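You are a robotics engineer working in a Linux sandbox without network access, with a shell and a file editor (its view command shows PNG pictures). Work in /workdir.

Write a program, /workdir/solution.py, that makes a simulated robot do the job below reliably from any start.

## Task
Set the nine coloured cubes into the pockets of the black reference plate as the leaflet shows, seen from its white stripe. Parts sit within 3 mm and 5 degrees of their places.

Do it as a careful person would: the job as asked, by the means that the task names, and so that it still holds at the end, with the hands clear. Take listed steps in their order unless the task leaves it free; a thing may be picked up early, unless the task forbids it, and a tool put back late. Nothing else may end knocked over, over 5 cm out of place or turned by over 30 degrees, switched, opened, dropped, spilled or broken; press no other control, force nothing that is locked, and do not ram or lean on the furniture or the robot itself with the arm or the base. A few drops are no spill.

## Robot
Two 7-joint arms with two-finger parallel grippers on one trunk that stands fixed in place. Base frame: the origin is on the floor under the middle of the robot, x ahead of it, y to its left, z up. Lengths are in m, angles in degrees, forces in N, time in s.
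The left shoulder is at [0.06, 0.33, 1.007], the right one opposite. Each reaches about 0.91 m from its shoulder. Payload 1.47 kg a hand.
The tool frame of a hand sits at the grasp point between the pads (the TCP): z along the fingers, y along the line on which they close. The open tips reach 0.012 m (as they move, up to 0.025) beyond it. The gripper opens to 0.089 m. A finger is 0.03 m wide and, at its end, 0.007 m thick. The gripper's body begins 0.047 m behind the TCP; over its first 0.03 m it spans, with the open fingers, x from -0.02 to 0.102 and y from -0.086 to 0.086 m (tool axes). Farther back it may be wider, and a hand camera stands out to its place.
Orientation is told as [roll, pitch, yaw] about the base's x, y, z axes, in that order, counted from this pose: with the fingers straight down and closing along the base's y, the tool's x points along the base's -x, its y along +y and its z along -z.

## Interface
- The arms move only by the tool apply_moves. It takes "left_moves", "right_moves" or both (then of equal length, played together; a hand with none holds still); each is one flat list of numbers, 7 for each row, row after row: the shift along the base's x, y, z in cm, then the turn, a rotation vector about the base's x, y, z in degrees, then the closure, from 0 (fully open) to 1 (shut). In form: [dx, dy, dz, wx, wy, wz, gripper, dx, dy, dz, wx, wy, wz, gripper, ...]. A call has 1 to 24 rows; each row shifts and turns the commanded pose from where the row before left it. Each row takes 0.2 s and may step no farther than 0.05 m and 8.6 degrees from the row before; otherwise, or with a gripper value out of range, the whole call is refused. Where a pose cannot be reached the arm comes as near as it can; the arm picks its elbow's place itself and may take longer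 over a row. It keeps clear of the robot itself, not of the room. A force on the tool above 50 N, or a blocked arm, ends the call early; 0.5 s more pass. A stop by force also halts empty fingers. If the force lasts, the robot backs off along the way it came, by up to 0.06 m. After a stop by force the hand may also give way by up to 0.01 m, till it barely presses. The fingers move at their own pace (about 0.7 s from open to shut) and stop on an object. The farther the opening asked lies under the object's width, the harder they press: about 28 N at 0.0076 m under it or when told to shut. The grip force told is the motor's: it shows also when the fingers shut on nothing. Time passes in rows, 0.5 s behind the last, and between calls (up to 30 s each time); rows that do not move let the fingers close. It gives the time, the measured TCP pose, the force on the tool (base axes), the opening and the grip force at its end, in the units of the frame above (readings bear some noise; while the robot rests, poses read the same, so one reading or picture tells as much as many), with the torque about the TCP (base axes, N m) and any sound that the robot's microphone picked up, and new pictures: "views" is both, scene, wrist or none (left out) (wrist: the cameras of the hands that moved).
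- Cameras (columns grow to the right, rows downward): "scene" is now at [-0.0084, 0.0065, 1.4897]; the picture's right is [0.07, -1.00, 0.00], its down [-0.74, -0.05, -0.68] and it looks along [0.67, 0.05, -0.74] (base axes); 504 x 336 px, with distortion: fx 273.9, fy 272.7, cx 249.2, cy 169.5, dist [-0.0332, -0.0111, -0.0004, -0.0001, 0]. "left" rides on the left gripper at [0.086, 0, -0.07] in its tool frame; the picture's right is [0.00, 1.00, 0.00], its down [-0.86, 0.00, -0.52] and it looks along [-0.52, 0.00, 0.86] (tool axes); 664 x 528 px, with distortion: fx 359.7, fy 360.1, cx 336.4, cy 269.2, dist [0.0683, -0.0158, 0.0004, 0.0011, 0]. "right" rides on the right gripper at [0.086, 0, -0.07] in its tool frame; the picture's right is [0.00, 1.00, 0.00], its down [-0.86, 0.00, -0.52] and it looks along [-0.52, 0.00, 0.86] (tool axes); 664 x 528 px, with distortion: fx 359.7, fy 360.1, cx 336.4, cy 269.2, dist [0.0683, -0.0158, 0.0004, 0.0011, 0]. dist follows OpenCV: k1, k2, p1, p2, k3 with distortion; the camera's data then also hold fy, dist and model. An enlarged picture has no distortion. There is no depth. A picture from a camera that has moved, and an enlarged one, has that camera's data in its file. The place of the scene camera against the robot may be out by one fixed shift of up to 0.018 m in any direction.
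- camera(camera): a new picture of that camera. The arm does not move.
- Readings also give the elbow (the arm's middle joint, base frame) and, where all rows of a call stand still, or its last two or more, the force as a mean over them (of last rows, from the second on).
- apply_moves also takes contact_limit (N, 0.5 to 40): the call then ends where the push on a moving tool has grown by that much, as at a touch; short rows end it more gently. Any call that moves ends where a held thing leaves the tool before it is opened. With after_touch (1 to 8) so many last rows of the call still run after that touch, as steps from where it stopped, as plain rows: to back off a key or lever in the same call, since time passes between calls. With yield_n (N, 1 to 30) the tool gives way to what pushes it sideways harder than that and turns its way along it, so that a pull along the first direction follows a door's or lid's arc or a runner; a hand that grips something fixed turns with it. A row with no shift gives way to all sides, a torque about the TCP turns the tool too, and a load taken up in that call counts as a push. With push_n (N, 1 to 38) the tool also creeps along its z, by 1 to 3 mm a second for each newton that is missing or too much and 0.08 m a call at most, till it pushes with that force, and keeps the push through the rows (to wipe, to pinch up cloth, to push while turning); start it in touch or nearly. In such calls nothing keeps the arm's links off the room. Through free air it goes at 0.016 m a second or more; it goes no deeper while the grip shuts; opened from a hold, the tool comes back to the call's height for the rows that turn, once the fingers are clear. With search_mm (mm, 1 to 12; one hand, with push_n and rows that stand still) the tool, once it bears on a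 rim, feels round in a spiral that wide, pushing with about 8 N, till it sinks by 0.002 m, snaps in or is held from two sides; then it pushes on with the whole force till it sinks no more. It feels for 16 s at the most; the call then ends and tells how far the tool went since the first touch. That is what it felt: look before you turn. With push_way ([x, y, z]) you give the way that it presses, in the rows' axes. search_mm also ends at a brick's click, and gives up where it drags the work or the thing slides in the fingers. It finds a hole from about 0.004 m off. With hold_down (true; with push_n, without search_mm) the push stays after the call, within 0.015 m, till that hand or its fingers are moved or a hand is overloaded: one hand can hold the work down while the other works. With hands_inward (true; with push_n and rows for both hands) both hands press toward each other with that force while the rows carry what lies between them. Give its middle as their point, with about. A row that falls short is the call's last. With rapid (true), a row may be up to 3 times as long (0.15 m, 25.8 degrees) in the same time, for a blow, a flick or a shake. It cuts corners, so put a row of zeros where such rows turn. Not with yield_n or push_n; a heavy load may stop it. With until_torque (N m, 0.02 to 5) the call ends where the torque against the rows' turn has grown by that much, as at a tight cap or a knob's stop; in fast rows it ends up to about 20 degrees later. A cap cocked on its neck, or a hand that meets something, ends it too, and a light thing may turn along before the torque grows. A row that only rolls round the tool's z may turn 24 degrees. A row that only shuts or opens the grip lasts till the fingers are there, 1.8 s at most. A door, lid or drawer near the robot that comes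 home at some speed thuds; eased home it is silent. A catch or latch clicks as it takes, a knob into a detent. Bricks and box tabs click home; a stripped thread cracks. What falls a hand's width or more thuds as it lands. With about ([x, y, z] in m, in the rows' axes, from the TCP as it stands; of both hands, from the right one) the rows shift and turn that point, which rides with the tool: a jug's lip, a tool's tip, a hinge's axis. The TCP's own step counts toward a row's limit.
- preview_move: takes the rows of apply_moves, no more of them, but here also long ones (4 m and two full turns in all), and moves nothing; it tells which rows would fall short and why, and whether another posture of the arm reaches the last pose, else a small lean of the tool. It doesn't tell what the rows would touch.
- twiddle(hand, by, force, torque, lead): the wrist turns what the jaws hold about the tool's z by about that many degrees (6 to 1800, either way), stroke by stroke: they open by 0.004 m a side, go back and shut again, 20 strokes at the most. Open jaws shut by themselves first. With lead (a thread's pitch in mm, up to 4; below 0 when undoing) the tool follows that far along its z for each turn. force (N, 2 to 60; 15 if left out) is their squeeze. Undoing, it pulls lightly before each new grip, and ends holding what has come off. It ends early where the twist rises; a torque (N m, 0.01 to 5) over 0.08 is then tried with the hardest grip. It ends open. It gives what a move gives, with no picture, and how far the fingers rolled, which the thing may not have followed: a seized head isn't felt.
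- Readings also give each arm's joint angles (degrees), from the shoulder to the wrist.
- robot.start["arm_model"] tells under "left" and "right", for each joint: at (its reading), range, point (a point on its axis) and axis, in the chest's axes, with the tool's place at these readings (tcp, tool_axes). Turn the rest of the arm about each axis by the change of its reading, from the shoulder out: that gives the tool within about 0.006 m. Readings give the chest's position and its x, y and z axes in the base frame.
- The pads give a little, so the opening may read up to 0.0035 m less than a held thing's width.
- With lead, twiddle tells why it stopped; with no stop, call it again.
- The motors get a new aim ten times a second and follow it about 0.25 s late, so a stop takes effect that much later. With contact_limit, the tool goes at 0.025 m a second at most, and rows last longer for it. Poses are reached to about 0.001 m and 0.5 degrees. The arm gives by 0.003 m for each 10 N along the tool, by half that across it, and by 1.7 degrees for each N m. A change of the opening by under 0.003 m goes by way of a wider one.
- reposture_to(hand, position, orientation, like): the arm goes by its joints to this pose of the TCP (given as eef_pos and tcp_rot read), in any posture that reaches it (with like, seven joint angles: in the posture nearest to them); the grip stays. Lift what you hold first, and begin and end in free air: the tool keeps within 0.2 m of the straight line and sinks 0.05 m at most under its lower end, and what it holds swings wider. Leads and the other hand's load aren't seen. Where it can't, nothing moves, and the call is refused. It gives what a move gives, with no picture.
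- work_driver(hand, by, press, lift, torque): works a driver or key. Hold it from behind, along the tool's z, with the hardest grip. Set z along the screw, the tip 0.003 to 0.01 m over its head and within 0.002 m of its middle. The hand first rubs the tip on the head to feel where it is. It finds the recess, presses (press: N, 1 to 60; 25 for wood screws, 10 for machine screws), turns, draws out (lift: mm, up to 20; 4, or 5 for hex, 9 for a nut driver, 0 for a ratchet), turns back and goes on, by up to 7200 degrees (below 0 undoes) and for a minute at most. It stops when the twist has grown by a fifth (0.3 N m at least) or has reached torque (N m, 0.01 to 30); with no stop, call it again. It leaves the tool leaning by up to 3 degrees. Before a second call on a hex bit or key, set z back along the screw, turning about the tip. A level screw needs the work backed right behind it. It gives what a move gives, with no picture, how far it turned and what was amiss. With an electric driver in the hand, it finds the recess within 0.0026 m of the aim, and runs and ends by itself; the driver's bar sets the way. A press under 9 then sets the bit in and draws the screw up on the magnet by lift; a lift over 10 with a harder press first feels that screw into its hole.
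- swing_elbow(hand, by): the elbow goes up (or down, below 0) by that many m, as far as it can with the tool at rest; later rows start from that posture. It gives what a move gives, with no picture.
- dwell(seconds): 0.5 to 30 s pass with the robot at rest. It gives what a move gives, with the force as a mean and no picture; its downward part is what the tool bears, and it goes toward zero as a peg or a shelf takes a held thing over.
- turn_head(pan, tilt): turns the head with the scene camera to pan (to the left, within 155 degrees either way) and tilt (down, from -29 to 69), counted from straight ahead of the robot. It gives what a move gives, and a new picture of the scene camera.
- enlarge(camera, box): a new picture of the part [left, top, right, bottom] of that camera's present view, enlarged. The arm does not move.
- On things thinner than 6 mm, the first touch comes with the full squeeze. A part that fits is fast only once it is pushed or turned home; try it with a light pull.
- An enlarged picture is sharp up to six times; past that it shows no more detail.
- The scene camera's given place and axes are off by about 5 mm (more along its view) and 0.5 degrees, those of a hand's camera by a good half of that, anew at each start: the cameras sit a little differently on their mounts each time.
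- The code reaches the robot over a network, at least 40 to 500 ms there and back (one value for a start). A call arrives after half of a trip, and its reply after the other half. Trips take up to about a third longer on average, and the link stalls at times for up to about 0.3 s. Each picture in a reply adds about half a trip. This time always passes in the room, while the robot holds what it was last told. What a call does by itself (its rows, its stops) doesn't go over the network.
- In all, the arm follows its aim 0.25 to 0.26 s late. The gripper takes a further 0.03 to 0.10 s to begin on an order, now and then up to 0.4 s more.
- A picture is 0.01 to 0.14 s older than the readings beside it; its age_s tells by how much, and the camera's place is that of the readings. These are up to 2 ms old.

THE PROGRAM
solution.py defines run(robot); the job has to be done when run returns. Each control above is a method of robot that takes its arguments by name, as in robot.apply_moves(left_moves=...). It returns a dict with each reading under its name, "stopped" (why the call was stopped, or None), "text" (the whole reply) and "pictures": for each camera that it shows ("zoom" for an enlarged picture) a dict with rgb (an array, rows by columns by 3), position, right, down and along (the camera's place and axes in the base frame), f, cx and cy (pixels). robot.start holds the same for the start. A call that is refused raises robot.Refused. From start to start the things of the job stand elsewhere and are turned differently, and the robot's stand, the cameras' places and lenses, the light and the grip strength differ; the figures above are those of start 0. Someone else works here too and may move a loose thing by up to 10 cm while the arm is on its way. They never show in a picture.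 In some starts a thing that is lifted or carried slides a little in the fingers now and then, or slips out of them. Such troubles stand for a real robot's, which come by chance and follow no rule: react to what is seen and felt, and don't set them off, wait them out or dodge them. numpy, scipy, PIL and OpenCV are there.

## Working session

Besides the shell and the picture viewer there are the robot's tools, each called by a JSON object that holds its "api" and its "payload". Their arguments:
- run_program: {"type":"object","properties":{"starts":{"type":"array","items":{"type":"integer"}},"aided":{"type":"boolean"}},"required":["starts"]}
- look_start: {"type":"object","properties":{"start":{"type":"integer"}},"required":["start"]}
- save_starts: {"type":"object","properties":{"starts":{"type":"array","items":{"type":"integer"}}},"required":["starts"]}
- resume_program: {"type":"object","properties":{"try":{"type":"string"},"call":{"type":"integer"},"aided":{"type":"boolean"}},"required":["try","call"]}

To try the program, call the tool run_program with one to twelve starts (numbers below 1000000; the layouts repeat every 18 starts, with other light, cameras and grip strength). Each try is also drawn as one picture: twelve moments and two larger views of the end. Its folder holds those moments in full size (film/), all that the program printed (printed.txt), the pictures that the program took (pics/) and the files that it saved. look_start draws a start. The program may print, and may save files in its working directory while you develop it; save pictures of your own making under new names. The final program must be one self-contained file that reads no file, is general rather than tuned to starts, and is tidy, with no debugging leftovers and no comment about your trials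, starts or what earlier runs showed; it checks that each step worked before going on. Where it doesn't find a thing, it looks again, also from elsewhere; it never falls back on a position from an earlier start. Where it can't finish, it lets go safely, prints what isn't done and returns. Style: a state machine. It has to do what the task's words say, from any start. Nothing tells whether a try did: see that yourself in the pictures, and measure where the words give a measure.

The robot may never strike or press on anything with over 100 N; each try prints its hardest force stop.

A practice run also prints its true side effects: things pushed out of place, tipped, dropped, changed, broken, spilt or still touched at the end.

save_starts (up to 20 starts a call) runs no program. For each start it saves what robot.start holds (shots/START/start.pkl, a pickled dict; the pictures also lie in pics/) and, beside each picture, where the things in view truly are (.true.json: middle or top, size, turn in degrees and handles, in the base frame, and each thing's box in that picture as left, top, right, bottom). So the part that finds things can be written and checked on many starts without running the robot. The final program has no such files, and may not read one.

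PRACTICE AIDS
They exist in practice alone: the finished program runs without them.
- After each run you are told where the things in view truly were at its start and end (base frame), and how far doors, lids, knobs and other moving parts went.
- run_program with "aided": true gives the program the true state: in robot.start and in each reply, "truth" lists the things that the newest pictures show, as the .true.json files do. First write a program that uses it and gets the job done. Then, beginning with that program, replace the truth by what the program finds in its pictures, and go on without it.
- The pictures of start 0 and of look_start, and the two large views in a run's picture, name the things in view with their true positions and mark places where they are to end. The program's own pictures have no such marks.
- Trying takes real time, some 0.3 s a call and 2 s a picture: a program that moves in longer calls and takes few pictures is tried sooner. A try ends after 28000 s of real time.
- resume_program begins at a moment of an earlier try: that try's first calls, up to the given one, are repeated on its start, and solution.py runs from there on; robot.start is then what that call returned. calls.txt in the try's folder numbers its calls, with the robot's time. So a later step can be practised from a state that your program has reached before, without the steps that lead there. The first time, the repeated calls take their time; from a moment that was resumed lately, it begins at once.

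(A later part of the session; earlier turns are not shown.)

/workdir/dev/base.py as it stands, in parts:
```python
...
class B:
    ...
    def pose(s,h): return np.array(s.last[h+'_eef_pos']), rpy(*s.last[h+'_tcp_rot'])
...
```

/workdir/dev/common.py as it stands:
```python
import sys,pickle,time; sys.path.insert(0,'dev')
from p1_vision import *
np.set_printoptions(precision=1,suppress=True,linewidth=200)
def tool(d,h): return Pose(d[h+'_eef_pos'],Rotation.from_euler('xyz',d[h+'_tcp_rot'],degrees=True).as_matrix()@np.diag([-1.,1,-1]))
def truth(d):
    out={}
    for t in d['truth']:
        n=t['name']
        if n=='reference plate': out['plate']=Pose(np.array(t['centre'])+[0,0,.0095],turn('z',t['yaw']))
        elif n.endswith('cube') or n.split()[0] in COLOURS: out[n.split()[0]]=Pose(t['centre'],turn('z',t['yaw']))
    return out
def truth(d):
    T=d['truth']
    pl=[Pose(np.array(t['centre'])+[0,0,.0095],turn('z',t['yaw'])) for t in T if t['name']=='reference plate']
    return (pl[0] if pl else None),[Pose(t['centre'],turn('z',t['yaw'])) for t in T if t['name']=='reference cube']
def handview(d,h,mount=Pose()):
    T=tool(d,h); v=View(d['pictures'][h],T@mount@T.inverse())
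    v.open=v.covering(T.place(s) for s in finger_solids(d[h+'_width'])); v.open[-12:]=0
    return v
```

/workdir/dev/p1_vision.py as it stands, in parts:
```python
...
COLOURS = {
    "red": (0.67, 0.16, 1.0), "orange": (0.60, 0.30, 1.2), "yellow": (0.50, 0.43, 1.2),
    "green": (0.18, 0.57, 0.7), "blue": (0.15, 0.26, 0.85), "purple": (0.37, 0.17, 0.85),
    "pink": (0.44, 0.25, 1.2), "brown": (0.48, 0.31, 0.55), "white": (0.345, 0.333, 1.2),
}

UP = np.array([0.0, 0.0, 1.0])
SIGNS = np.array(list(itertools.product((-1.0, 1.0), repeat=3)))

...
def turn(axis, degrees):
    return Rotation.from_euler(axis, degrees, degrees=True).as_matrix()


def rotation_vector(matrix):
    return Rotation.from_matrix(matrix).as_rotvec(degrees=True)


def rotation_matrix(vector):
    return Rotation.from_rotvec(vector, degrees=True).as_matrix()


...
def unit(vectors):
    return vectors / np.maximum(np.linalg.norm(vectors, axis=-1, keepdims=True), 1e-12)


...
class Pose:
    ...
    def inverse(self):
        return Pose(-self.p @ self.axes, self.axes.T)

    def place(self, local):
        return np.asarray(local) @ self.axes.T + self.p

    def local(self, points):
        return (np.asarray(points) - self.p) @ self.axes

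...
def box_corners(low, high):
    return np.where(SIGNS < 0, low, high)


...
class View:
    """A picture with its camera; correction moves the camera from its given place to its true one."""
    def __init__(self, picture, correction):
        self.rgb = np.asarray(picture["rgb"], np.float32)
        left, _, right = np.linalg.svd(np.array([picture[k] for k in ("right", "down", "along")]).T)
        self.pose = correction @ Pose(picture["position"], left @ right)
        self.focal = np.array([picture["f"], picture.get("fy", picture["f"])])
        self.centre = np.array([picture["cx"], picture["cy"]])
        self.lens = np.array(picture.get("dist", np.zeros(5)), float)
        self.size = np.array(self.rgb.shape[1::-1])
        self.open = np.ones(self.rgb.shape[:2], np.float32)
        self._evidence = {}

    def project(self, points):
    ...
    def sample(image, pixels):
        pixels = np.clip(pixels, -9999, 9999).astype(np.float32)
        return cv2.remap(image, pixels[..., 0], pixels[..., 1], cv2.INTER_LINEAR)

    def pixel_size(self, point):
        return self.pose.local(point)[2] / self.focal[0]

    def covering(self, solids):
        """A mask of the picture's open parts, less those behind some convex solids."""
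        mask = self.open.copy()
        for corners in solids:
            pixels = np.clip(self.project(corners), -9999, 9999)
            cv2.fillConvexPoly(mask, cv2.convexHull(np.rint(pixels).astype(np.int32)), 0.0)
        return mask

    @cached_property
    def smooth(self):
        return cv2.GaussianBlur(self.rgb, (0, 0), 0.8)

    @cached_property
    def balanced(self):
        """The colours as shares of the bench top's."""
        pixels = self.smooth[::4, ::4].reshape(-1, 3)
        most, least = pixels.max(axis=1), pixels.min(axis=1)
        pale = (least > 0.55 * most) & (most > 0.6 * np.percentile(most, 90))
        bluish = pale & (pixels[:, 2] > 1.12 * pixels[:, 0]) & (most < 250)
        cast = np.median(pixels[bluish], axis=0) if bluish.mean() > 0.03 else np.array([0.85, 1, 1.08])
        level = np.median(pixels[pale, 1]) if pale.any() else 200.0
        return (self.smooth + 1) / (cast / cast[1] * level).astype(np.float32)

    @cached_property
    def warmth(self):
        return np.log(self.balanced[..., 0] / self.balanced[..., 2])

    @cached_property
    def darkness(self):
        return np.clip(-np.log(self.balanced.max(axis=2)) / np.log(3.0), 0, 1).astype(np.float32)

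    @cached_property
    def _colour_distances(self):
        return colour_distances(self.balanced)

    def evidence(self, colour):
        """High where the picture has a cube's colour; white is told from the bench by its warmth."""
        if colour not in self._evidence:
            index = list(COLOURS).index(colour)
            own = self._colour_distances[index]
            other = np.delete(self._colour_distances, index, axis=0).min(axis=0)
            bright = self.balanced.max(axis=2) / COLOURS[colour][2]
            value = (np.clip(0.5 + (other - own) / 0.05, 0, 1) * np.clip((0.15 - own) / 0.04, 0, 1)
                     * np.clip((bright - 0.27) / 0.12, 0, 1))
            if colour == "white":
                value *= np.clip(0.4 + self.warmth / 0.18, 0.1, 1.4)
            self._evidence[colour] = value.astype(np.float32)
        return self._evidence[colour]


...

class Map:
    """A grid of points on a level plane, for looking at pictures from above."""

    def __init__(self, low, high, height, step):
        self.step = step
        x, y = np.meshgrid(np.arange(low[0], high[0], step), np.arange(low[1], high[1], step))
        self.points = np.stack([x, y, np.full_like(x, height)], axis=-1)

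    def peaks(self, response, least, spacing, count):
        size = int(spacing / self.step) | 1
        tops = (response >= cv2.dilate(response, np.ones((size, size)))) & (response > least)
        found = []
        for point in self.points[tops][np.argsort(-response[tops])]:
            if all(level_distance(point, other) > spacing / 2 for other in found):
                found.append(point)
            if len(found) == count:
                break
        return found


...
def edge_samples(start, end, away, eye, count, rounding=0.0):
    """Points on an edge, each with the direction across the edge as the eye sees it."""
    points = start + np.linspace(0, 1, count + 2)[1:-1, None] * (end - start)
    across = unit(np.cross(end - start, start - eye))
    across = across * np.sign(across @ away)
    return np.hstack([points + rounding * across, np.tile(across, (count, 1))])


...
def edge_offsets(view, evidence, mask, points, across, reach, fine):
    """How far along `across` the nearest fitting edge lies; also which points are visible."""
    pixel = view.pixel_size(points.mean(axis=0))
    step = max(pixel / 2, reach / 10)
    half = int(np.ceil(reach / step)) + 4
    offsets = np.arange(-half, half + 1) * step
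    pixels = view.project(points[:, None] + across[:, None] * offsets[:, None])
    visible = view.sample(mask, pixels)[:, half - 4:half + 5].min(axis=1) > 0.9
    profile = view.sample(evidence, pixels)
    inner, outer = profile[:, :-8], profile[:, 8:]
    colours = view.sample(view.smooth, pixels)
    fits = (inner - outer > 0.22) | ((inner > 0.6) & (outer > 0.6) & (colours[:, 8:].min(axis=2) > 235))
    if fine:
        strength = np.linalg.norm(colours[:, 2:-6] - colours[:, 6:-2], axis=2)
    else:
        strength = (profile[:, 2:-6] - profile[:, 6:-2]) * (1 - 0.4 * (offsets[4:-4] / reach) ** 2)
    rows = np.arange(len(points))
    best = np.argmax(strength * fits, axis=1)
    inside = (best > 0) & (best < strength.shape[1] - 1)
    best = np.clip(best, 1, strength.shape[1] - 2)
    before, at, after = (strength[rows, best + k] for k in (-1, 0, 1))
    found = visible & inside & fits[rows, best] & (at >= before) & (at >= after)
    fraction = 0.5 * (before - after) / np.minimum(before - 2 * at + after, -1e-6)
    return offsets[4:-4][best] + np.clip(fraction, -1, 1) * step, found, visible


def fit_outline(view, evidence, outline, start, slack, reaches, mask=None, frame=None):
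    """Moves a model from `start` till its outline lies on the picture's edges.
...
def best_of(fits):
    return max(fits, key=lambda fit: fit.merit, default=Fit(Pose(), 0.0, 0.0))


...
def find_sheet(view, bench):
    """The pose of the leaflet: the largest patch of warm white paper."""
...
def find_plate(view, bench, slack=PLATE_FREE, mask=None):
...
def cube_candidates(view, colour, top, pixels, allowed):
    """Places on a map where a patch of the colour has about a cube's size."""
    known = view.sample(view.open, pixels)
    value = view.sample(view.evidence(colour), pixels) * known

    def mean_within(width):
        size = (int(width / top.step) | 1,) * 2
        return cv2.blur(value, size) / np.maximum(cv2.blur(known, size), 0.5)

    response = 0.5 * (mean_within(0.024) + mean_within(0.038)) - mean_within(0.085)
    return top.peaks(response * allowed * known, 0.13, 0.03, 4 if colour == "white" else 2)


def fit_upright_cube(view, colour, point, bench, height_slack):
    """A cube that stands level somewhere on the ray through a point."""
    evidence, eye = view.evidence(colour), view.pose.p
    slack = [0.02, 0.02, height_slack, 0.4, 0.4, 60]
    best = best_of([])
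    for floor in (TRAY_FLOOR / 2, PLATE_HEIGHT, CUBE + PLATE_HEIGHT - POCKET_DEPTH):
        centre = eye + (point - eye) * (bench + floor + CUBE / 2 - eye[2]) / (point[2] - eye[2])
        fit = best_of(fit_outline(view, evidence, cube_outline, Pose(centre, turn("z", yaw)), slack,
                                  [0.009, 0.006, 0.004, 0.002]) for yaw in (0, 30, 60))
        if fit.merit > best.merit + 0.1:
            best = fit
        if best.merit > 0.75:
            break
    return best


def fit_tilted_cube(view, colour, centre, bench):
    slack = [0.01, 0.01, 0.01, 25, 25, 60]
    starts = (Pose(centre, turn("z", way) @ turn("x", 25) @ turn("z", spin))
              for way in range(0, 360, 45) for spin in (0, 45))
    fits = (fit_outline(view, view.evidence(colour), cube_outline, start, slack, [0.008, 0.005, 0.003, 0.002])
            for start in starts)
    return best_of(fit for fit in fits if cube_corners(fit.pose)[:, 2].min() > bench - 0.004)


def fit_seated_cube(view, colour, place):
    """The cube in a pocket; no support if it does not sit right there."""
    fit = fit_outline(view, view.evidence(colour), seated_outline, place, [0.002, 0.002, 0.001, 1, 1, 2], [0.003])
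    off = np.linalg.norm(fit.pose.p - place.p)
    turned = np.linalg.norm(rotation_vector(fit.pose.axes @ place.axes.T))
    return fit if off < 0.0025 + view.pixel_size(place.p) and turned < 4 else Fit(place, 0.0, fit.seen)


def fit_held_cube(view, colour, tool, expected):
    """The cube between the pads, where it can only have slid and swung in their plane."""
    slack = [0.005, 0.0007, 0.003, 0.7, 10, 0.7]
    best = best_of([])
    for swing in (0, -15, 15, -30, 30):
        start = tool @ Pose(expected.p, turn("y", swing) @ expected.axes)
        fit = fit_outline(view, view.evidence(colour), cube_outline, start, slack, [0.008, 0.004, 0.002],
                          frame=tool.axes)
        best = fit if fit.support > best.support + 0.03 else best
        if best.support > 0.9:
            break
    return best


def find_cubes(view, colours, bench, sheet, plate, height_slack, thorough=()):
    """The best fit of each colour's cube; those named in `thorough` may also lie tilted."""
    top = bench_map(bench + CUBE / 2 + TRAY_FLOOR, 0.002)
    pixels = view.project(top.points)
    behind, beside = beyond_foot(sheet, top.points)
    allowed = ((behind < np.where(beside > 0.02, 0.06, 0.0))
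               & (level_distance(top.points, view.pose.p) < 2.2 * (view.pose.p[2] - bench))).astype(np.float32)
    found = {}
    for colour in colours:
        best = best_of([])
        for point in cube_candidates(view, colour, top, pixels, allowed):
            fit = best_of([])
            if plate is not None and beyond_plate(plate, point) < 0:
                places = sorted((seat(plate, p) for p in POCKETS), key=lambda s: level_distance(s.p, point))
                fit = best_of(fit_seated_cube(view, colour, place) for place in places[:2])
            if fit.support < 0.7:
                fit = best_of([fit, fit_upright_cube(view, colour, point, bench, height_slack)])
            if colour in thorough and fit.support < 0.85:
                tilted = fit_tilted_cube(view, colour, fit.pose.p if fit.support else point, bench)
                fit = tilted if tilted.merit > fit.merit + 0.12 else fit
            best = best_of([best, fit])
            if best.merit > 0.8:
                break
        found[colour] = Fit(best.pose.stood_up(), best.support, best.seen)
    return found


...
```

```bash
cd /workdir; cat >> dev/common.py <<'E'
def draw(v,pose,outline,evidence,size=300,r=0.035,mask=None):
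    c=v.project(pose.p); k=size/(2*r/v.pixel_size(pose.p))
    M=np.array([[k,0,size/2-k*c[0]],[0,k,size/2-k*c[1]]])
    im=cv2.warpAffine(np.clip(v.rgb,0,255).astype(np.uint8)[:,:,::-1].copy(),M,(size,size),flags=cv2.INTER_CUBIC)
    ev=cv2.cvtColor(cv2.warpAffine(np.clip(evidence*180,0,255).astype(np.uint8),M,(size,size)),cv2.COLOR_GRAY2BGR)
    s=outline(pose.local(v.pose.p)); P=pose.place(s[:,:3]); A=s[:,3:]@pose.axes.T
    tol=max(0.9*v.pixel_size(pose.p),0.0005)
    off,found,vis=edge_offsets(v,evidence,v.open if mask is None else mask,P,A,2.5*tol,True)
    for p,o,f,w in zip(v.project(P),off,found,vis):
        q=M@np.r_[p,1]; col=(128,128,128) if not w else (0,0,255) if not f else (0,255,0) if abs(o)<tol else (0,200,255)
        for t in (im,ev): cv2.circle(t,(int(round(q[0])),int(round(q[1]))),1,col,-1)
    return np.vstack([im,ev])
def sheet_of(ims,cols,path='dev/t.png'):
    ims=list(ims)
    while len(ims)%cols: ims.append(np.zeros_like(ims[0]))
    cv2.imwrite(path,np.vstack([np.hstack(ims[i:i+cols]) for i in range(0,len(ims),cols)]))
E
cat > dev/t5.py <<'E'
from common import *
ims=[]
for s,k,c in [(5,6,'white'),(5,7,'white'),(1,11,'white'),(9,9,'white'),(8,11,'white'),(8,12,'white'),(3,7,'orange'),(2,7,'orange'),(9,10,'yellow'),(3,10,'pink'),(6,6,'red'),(7,6,'orange')]:
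    log=pickle.load(open(f'runs/006_start{s}/log.pkl','rb'))
    sheet=find_sheet(View(log[1]['pictures']['zoom'],Pose()),.85)
    d=log[k]; h=list(d['pictures'])[0]; v=handview(d,h)
    f=find_cubes(v,[c],.85,sheet,None,0.02)[c]
    ims.append(draw(v,f.pose,cube_outline,v.evidence(c)))
sheet_of(ims,6)
E
python dev/t5.py
```

```text
(no output)
```

View /workdir/dev/t.png

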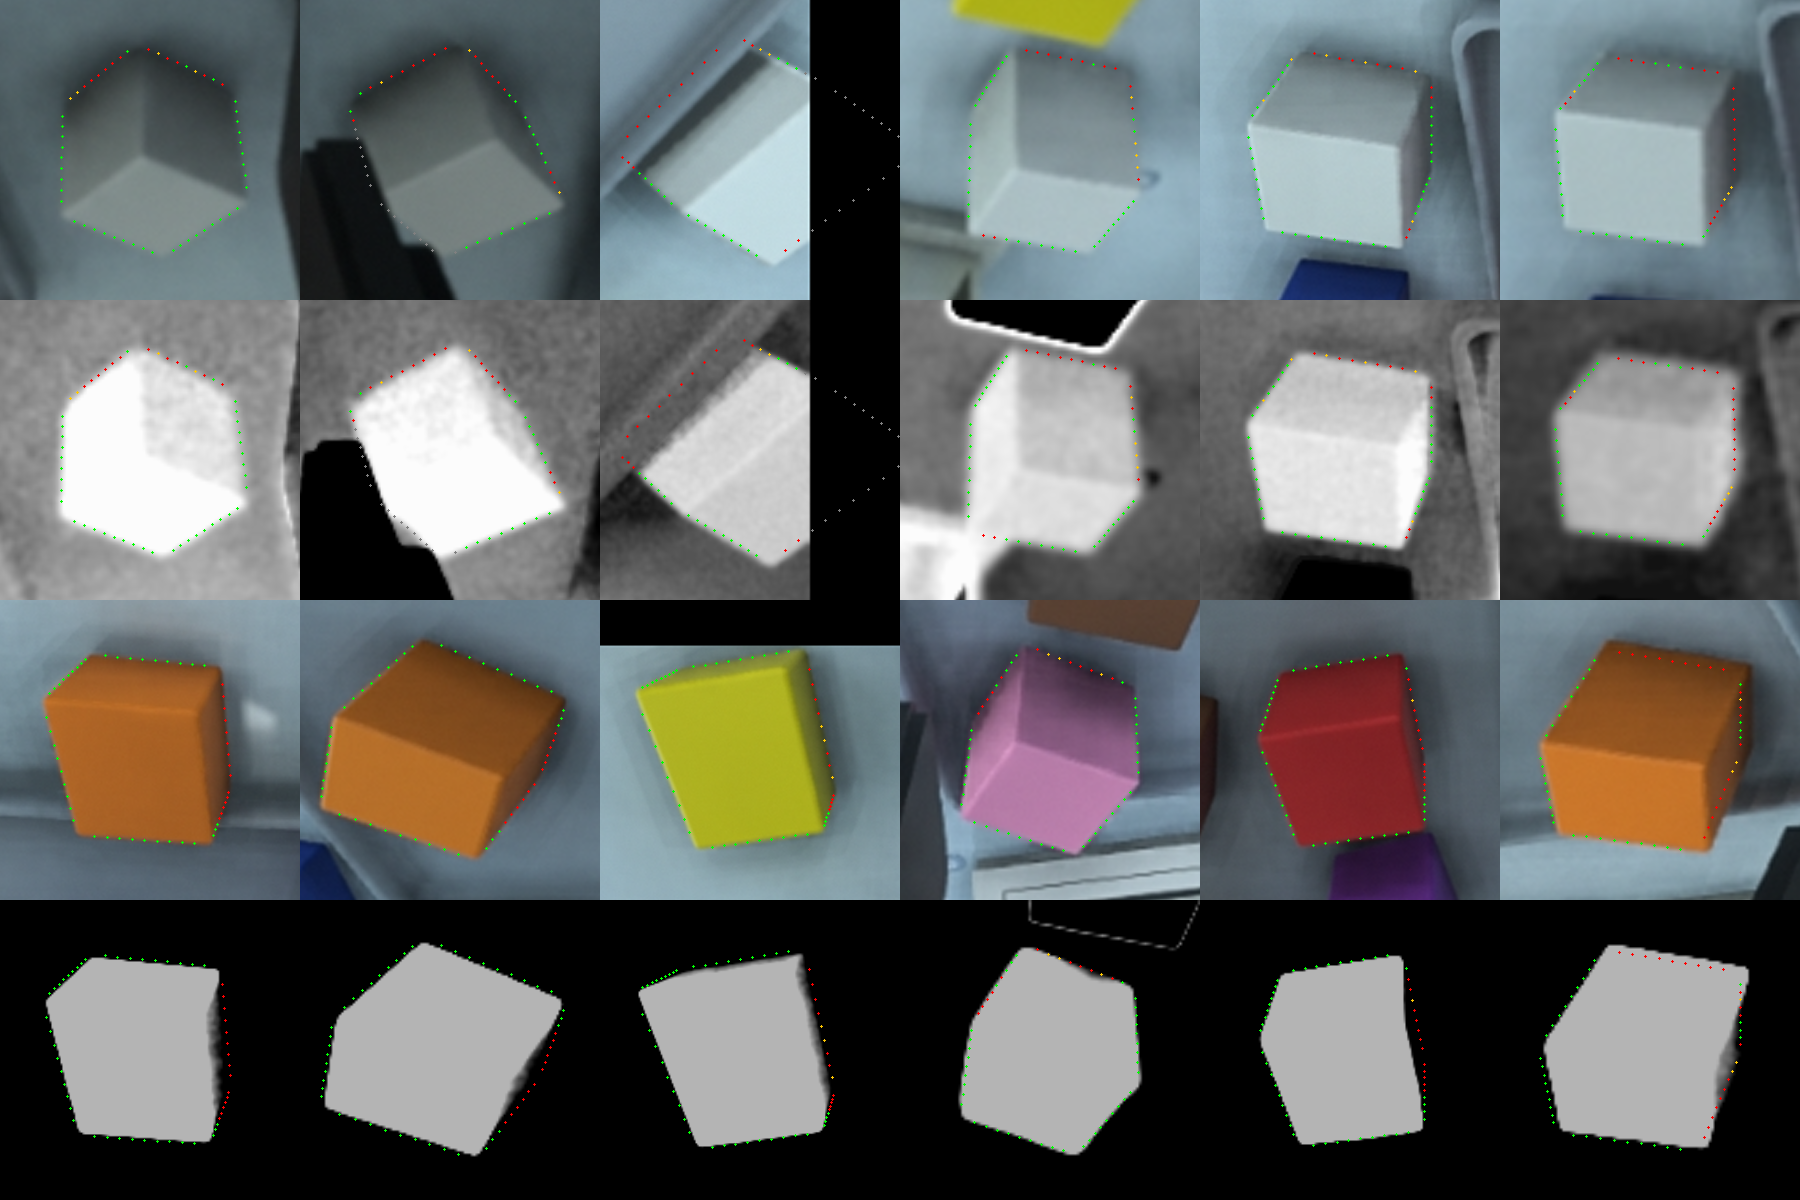

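```bash
cd /workdir; python - <<'E'
s=open('dev/p1_vision.py').read()
old=s[s.index("    @cached_property\n    def _colour_distances"):s.index("class Map:")]
new='''    @cached_property
    def contrasts(self):
        """Channels in which a step of hue counts for more than one of shade."""
        red, green, blue = np.moveaxis(self.balanced, -1, 0)
        return np.dstack([red - blue, green - (red + blue) / 2, (red + green + blue) / 12])

    @cached_property
    def _colour_distances(self):
        return colour_distances(self.balanced)

    def match(self, colour):
        """High where the picture has a cube's colour; white is told from the bench by its warmth."""
        if colour not in self._matches:
            index = list(COLOURS).index(colour)
            own = self._colour_distances[index]
            other = np.delete(self._colour_distances, index, axis=0).min(axis=0)
            value = np.clip(0.5 + (other - own) / 0.05, 0, 1) * np.clip((0.15 - own) / 0.04, 0, 1)
            value *= np.clip((self.balanced.max(axis=2) / COLOURS[colour][2] - 0.22) / 0.12, 0, 1)
            if colour == "white":
                value *= np.clip(0.4 + self.warmth / 0.18, 0.1, 1.4)
            self._matches[colour] = value.astype(np.float32)
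        return self._matches[colour]

    def evidence(self, colour):
        """Like match, but it takes in the faces that a sheen or a shadow has washed out."""
        if colour == "white":
            return self.match(colour)
        if colour not in self._evidence:
            tint, wanted = shares(self.balanced) - 1 / 3, SHARES[colour] - 1 / 3
            value = (np.clip((unit(tint) @ unit(wanted) - 0.88) / 0.05, 0, 1)
                     * np.clip((tint @ wanted / (wanted @ wanted) - 0.2) / 0.15, 0, 1)
                     * np.clip((self.balanced.max(axis=2) / COLOURS[colour][2] - 0.17) / 0.1, 0, 1))
            self._evidence[colour] = np.maximum(self.match(colour), 0.65 * value).astype(np.float32)
        return self._evidence[colour]


def shares(colours):
    return colours / colours.sum(axis=-1, keepdims=True)


def colour_distances(balanced):
    seen = shares(balanced)
    return np.stack([np.linalg.norm(seen - wanted, axis=-1) for wanted in SHARES.values()])


'''
s=s.replace(old,new)
s=s.replace("        self._evidence = {}\n","        self._matches, self._evidence = {}, {}\n")
s=s.replace('''
UP = np.array''','''SHARES = {name: np.array([r, g, 1 - r - g], np.float32) for name, (r, g, _) in COLOURS.items()}

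UP = np.array''')
s=s.replace('''    colours = view.sample(view.smooth, pixels)
    fits = (inner - outer > 0.22) | ((inner > 0.6) & (outer > 0.6) & (colours[:, 8:].min(axis=2) > 235))
    if fine:
        strength = np.linalg.norm(colours[:, 2:-6] - colours[:, 6:-2], axis=2)
''','''    glare = view.sample(view.smooth, pixels)[:, 8:].min(axis=2) > 235
    fits = (inner - outer > 0.22) | ((inner > 0.6) & (outer > 0.6) & glare)
    if fine:
        contrasts = view.sample(view.contrasts, pixels)
        strength = np.linalg.norm(contrasts[:, 2:-6] - contrasts[:, 6:-2], axis=2)
''')
s=s.replace("    value = view.sample(view.evidence(colour), pixels) * known","    value = view.sample(view.match(colour), pixels) * known")
# a common cube fit with identity check
s=s.replace('''def fit_upright_cube(''','''def fit_cube(view, colour, start, slack, reaches, outline=cube_outline, **options):
    """An outline fit that counts only as far as the face toward the camera has the colour."""
    fit = fit_outline(view, view.evidence(colour), outline, start, slack, reaches, **options)
    if fit.support > 0:
        facing = unit(fit.pose.local(view.pose.p))
        spread = np.array(list(itertools.product((-0.008, 0, 0.008), (-0.008, 0, 0.008), (0, 0.008))))
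        pixels = view.project(fit.pose.place(spread + facing * 0.008)[None])
        weights = view.sample(options.get("mask", view.open), pixels)
        purity = np.sum(view.sample(view.match(colour), pixels) * weights) / max(weights.sum(), 1.0)
        fit.support *= min(1.0, purity / 0.6)
    return fit


def fit_upright_cube(''')
s=s.replace('''    evidence, eye = view.evidence(colour), view.pose.p
''','''    eye = view.pose.p
''')
s=s.replace('''        fit = best_of(fit_outline(view, evidence, cube_outline, Pose(centre, turn("z", yaw)), slack,
                                  [0.009, 0.006, 0.004, 0.002]) for yaw in (0, 30, 60))''','''        fit = best_of(fit_cube(view, colour, Pose(centre, turn("z", yaw)), slack, [0.009, 0.006, 0.004, 0.002])
                      for yaw in (0, 30, 60))''')
s=s.replace('''    fits = (fit_outline(view, view.evidence(colour), cube_outline, start, slack, [0.008, 0.005, 0.003, 0.002])
            for start in starts)''','''    fits = (fit_cube(view, colour, start, slack, [0.008, 0.005, 0.003, 0.002]) for start in starts)''')
s=s.replace('''    fit = fit_outline(view, view.evidence(colour), seated_outline, place, [0.002, 0.002, 0.001, 1, 1, 2], [0.003])''','''    fit = fit_cube(view, colour, place, [0.002, 0.002, 0.001, 1, 1, 2], [0.003], seated_outline)''')
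s=s.replace('''        fit = fit_outline(view, view.evidence(colour), cube_outline, start, slack, [0.008, 0.004, 0.002],
                          frame=tool.axes)''','''        fit = fit_cube(view, colour, start, slack, [0.008, 0.004, 0.002], mask=view.open * 0 + 1, frame=tool.axes)''')
s=s.replace("if best.merit > 0.75:\n            break","if best.merit > 0.85:\n            break").replace("            if best.merit > 0.8:\n","            if best.merit > 0.85:\n")
open('dev/p1_vision.py','w').write(s)
E
cat > dev/t4.py <<'E'
from common import *
res={}; stats={c:[] for c in COLOURS}; bad=[]
for s in range(1,10):
    log=pickle.load(open(f'runs/006_start{s}/log.pkl','rb'))
    sheet=find_sheet(View(log[1]['pictures']['zoom'],Pose()),.85)
    for k in range(4,len(log)):
        d=log[k]; h=list(d['pictures'])[0]; v=handview(d,h); tp,tc=truth(d); t=time.time()
        pl=find_plate(v,.85); t1=time.time()
        f=find_cubes(v,COLOURS,.85,sheet,pl,0.02); t2=time.time()
        if pl is not None and tp is not None: res.setdefault((s,h),[]).append((k,tool(d,h),pl,tp,'plate',v.pose.p))
        for c,x in f.items():
            if x.merit<.4: continue
            n=min(tc,key=lambda q:np.linalg.norm(q.p-x.pose.p)) if tc else Pose(); e=np.linalg.norm(n.p-x.pose.p)
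            if e>.016: bad.append('%d/%d %s %.2f/%.1f e%.0f'%(s,k,c,x.support,x.seen,e*1000))
            elif x.seen>.9: stats[c].append((round(x.support,2),s,k))
            if e<.02 and x.merit>.8 and x.seen>.9: res.setdefault((s,h),[]).append((k,tool(d,h),x.pose,n,c,v.pose.p))
for c,a in stats.items(): print(c,len(a),'median',np.median([x[0] for x in a]),[(float(x),s,k) for x,s,k in sorted(a)[:5]])
print(bad)
pickle.dump(res,open('dev/obs.pkl','wb'))
E
python dev/t4.py
```

```text
red 31 median 1.0 [(0.76, 6, 8), (0.81, 8, 9), (0.87, 7, 8), (0.89, 3, 11), (0.91, 9, 9)]
orange 27 median 1.0 [(0.87, 3, 8), (0.87, 4, 11), (0.91, 8, 12), (0.96, 2, 8), (0.96, 7, 6)]
yellow 31 median 1.0 [(0.93, 1, 8), (0.96, 2, 8), (0.96, 3, 7), (0.96, 8, 8), (1.0, 1, 4)]
green 30 median 1.0 [(0.83, 4, 7), (0.87, 9, 12), (0.89, 9, 7), (0.92, 2, 8), (0.98, 2, 6)]
blue 31 median 1.0 [(0.8, 6, 8), (0.85, 4, 7), (0.89, 3, 8), (0.94, 1, 8), (0.96, 1, 10)]
purple 26 median 1.0 [(0.83, 7, 8), (0.87, 6, 6), (0.94, 9, 8), (0.96, 2, 12), (0.96, 6, 12)]
pink 31 median 1.0 [(0.94, 3, 8), (0.98, 1, 8), (0.98, 9, 7), (1.0, 1, 9), (1.0, 1, 10)]
brown 38 median 1.0 [(0.91, 7, 7), (0.91, 9, 6), (0.93, 3, 7), (0.93, 7, 12), (0.94, 6, 7)]
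white 21 median 0.98 [(0.81, 1, 8), (0.81, 5, 4), (0.83, 5, 6), (0.83, 5, 11), (0.85, 3, 8)]
['1/4 brown 0.90/0.4 e19', '1/5 white 0.47/0.6 e172', '1/10 white 0.51/0.8 e131', '1/12 white 0.71/0.4 e112', '2/4 white 0.50/1.0 e197', '2/5 white 0.71/0.4 e205', '2/6 white 0.48/0.5 e198', '2/8 white 0.44/1.0 e207', '2/10 white 0.55/0.6 e95', '3/4 white 0.50/1.0 e193', '3/5 white 0.52/0.6 e200', '3/6 white 0.60/0.6 e43', '3/7 pink 0.50/1.0 e61', '3/9 white 0.54/0.6 e165', '3/10 white 0.46/0.6 e91', '3/11 white 0.58/0.5 e116', '3/12 red 0.85/1.0 e17', '4/6 pink 0.64/0.5 e59', '4/7 orange 0.43/1.0 e39', '5/10 white 0.56/0.8 e68', '6/7 purple 0.88/0.5 e22', '6/7 white 0.54/1.0 e40', '6/11 white 0.50/0.9 e75', '7/4 white 0.52/1.0 e57', '7/5 white 0.50/0.6 e188', '7/12 orange 0.58/0.4 e24', '8/4 white 0.44/1.0 e130', '8/5 white 0.54/0.7 e202', '8/6 blue 0.56/0.5 e41', '8/6 white 0.52/0.5 e146', '8/8 white 0.71/0.6 e81', '8/10 orange 0.61/0.7 e41', '9/4 white 0.50/1.0 e231', '9/5 white 0.60/0.6 e96', '9/9 purple 0.59/0.6 e56', '9/12 white 0.62/0.5 e122']
```

```bash
cd /workdir; cat > dev/t6.py <<'E'
from common import *
res=pickle.load(open('dev/obs.pkl','rb'))
CAM=np.array([.086,0,-.07])
def mk(x): 
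    R=rotation_matrix(x[3:]); return Pose(CAM-R@CAM+x[:3]/1000,R)
mounts={}
for (s,h),obs in res.items():
    def f(x):
        out=[]
        for k,T,fit,tp,c,eye in obs:
            C=T@mk(x)@T.inverse(); p=C@fit
            ray=unit(tp.p-eye); dist=np.linalg.norm(tp.p-eye); e=(p.p-tp.p)*1000; a=e@ray
            out+=list((e-a*ray)/(0.5+dist*2))+[a/((0.4+dist*2) if c=='plate' else 0.4+30*dist**2)]
        return np.r_[out,x[3:]/0.3]
    r=least_squares(f,np.zeros(6),loss='soft_l1'); mounts[s,h]=r.x
    print(s,h,len(obs),r.x[:3],np.array2string(r.x[3:],precision=2),'rms %.2f'%np.std(r.fun))
pickle.dump(mounts,open('dev/mounts.pkl','wb'))
ims=[]
for s in (1,3,5,8):
    st=pickle.load(open(f'shots/{s}/start.pkl','rb'))
    for h in ('left','right'):
        v=handview(st,h,mk(mounts[s,h])); T=tool(st,h); w=st[h+'_width']
        im=cv2.resize(np.array(st['pictures'][h]['rgb'])[300:,100:570,::-1],None,fx=2,fy=2)
        for sg in (-1,1):
            px=(v.project(T.place(box_corners([-.011,sg*w/2,-.02],[.011,sg*(w/2+.0075),.0125])))-[100,300]+.5)*2-.5
            cv2.polylines(im,[cv2.convexHull(np.rint(px).astype(np.int32))],True,(0,255,255),1)
        ims.append(im)
sheet_of(ims[:6],2)
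E
python dev/t6.py
```

```text
1 left 16 [-0.2  1.8  2.6] [-0.03 -0.16 -0.06] rms 0.50
1 right 13 [1.1 1.4 0.7] [0.14 0.14 0.05] rms 0.53
2 left 19 [ 1.   0.1 -4.7] [-0.4  -0.22 -0.36] rms 0.59
2 right 14 [-0.1  0.9 -0.8] [0.01 0.21 0.09] rms 1.53
3 left 20 [ 4.9  1.3 -2.7] [-0.22  0.02 -0.02] rms 0.63
3 right 20 [ 1.9 -0.8 -7.9] [-0.19 -0.37  0.42] rms 0.46
4 left 17 [0.2 0.7 1.2] [ 0.31 -0.12 -0.15] rms 0.46
4 right 14 [-0.8  1.4 -3.5] [0.08 0.01 0.04] rms 0.32
5 left 14 [ 1.1 -1.1  0.6] [ 0.06 -0.09 -0.2 ] rms 0.63
5 right 18 [ 2.5  2.  -0.6] [-0.03  0.09 -0.04] rms 0.40
6 left 14 [-1.3 -2.2  4.7] [-0.14  0.05  0.  ] rms 0.55
6 right 18 [-4.1 -0.5 -1.1] [-0.36  0.03 -0.12] rms 0.43
7 left 15 [-1.1  3.1  1.4] [-0.49 -0.   -0.38] rms 0.56
7 right 14 [ 3.7  0.2 -4.2] [-0.11  0.18 -0.15] rms 0.51
8 left 15 [-1.8 -0.4  4. ] [-0.03  0.05 -0.1 ] rms 0.62
8 right 17 [ 1.3  0.  -5.2] [-0.13 -0.03  0.03] rms 0.39
9 left 17 [-1.5  0.6 -3. ] [-0.45 -0.03 -0.06] rms 0.73
9 right 16 [ 0.2 -2.2 -1.8] [-0.12 -0.13 -0.02] rms 0.61
```

View /workdir/dev/t.png

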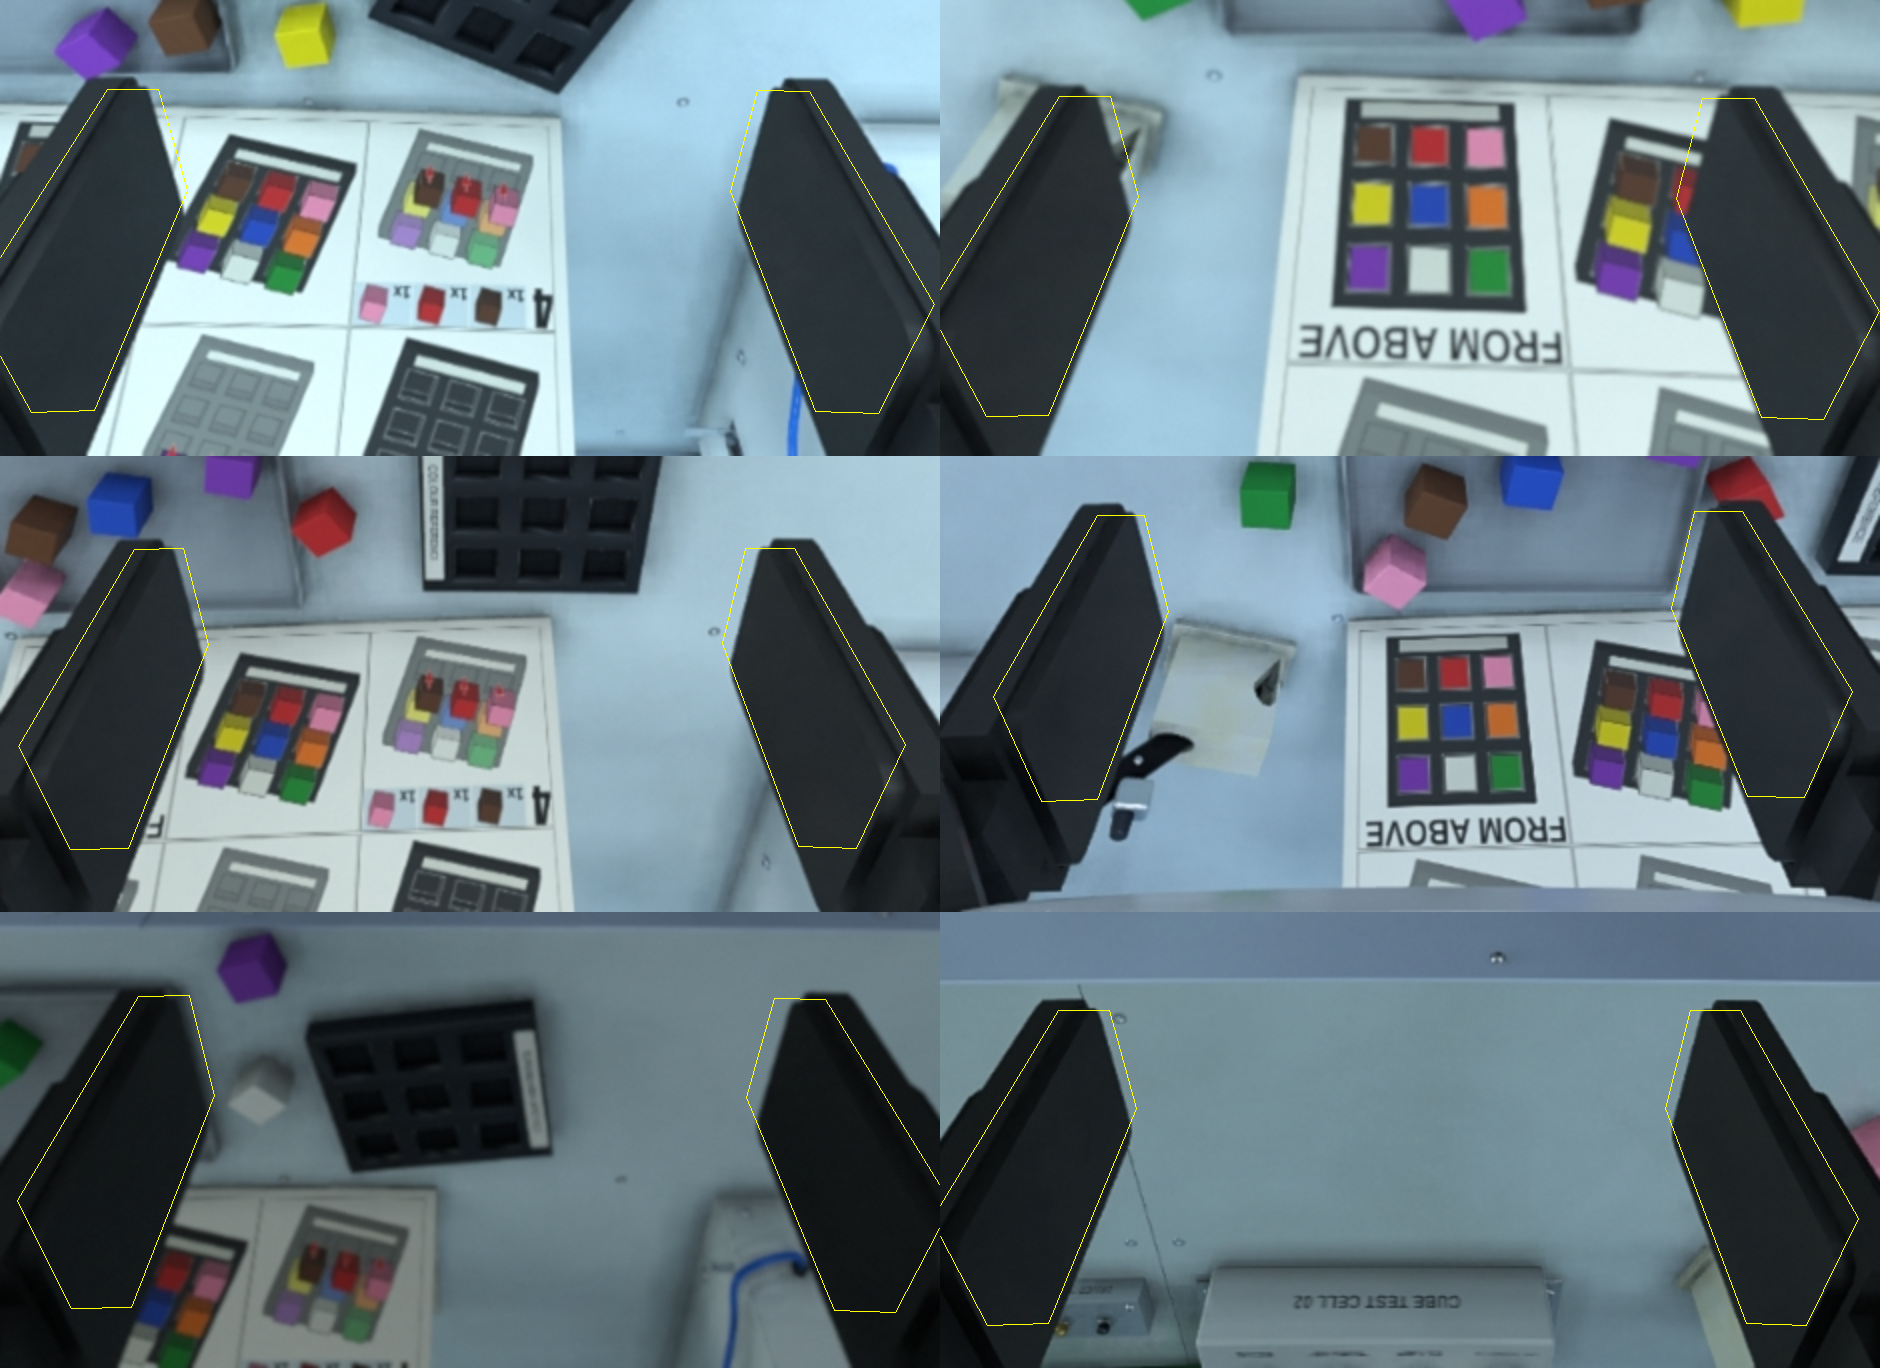

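```bash
cd /workdir; cat > dev/t7.py <<'E'
from common import *
mounts=pickle.load(open('dev/mounts.pkl','rb'))
CAM=np.array([.086,0,-.07])
def mk(x): 
    R=rotation_matrix(x[3:]); return Pose(CAM-R@CAM+x[:3]/1000,R)
E=np.array([[[-.011,.0455,-.022],[-.011,.0455,.008],[-1,-1,0]],
            [[-.008,.0458,.0125],[.008,.0465,.0125],[0,-1,1]],
            [[.011,.0485,.014],[.011,.0530,.014],[1,0,1]],
            [[.011,.0540,-.002],[.011,.0540,.012],[1,1,0]]])
free=[1,1,2,1]; N=[12,8,4,8]
def outline(eye):
    return np.vstack([edge_samples(a*m,b*m,w*m,eye,n) for m in (np.array([1,1,1]),np.array([1,-1,1])) for (a,b,w),n in zip(E,N)])
data=[]
for (s,h),x in mounts.items():
    if (s,h)==(2,'right'): continue
    st=pickle.load(open(f'shots/{s}/start.pkl','rb')); data.append((s,h,st,x))
for it in range(4):
    O=[];A=None
    for s,h,st,x in data:
        v=handview(st,h,mk(x)); T=tool(st,h); S=outline(T.local(v.pose.p))
        off,found,vis=edge_offsets(v,v.darkness,v.open*0+1,T.place(S[:,:3]),S[:,3:]@T.axes.T,0.002,True)
        O.append(np.where(found,off,np.nan).reshape(2,-1))
    O=np.array(O); m=np.nanmedian(O.reshape(-1,O.shape[2]),axis=0); i=0
    for e,n in enumerate(N):
        t=np.linspace(0,1,n+2)[1:-1]; p=np.polyfit(t,m[i:i+n],1); a=S[i,3+free[e]]
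        if it==3: print(e,np.array2string(m[i:i+n]*1000,precision=2))
        if e==2: p=np.array([0,m[i:i+n].mean()])
        E[e,0,free[e]]+=p[1]/a; E[e,1,free[e]]+=(p[0]+p[1])/a; i+=n
print(np.array2string(E[:,:2].reshape(4,6),precision=5))
D=[]
for s,h,st,x in data:
    v=handview(st,h); T=tool(st,h); v.open[:]=1
    f=fit_outline(v,v.darkness,outline,T,[.004,.004,.005,.25,.25,.25],[.008,.005,.003,.0015],frame=T.axes)
    M=f.pose.inverse()@T   # mount in the tool frame
    P=np.array([[0,0,.06]]); e=(M.place(mk(x).inverse().place(P))-P)[0]*1000; D.append(e)
    print(s,h,'%.2f'%f.support,e,np.array2string(rotation_vector(M.axes),precision=2),np.array2string(x[3:],precision=2))
print(np.std(D,axis=0),np.mean(D,axis=0))
E
python dev/t7.py
```

```text
0 [-0.04  0.03 -0.01 -0.04 -0.02  0.01  0.08  0.04  0.05  0.04 -0.02 -0.11]
1 [-0.    0.03 -0.01 -0.02  0.01  0.03 -0.01 -0.  ]
2 [-0.07  0.01  0.03  0.02]
3 [ 0.01 -0.   -0.01 -0.01 -0.01 -0.   -0.01  0.01]
[[-0.011    0.04316 -0.022   -0.011    0.04337  0.008  ]
 [-0.008    0.04618  0.0125   0.008    0.04621  0.0125 ]
 [ 0.011    0.0485   0.01482  0.011    0.053    0.01482]
 [ 0.011    0.05567 -0.002    0.011    0.05568  0.012  ]]
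1 left 0.92 [-0.  -0.1 -0.1] [-0.14  0.07 -0.09] [-0.03 -0.16 -0.06]
1 right 0.92 [-0.7 -0.1  0.5] [-0.03  0.25  0.02] [0.14 0.14 0.05]
2 left 0.97 [ 0.4 -0.3  0.1] [-0.09  0.1  -0.12] [-0.4  -0.22 -0.36]
3 left 1.00 [ 0.2 -0.4  0.1] [-0.15  0.3   0.04] [-0.22  0.02 -0.02]
3 right 0.92 [ 0.3 -0.3 -0.4] [-0.21  0.04  0.27] [-0.19 -0.37  0.42]
4 left 0.89 [ 0.2 -0.4 -0.1] [ 0.26  0.07 -0.23] [ 0.31 -0.12 -0.15]
4 right 0.92 [ 0.6 -0.3 -0.5] [-0.   -0.01 -0.17] [0.08 0.01 0.04]
5 left 0.98 [ 0.2 -0.7  0.5] [ 0.3   0.09 -0.3 ] [ 0.06 -0.09 -0.2 ]
5 right 1.00 [ 0.4 -0.  -0.4] [-0.1   0.2  -0.18] [-0.03  0.09 -0.04]
6 left 0.91 [-0.5 -0.3  0.5] [ 0.07 -0.    0.22] [-0.14  0.05  0.  ]
6 right 0.91 [ 0.2  0.1 -0.4] [-0.18 -0.12  0.  ] [-0.36  0.03 -0.12]
7 left 0.92 [-0.5 -0.1  0.5] [-0.42 -0.02 -0.2 ] [-0.49 -0.   -0.38]
7 right 0.89 [ 0.4 -0.1  0.1] [-0.03  0.28 -0.1 ] [-0.11  0.18 -0.15]
8 left 0.95 [-0.  -0.1  0.6] [ 0.1  -0.04 -0.08] [-0.03  0.05 -0.1 ]
8 right 1.00 [ 0.5 -0.2 -0.6] [-0.12  0.2   0.1 ] [-0.13 -0.03  0.03]
9 left 0.97 [-0.3 -0.7  0.3] [-0.32 -0.03  0.05] [-0.45 -0.03 -0.06]
9 right 0.91 [ 0.4 -0.8 -0.3] [0.15 0.1  0.16] [-0.12 -0.13 -0.02]
[0.4 0.2 0.4] [ 0.1 -0.3  0. ]
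```

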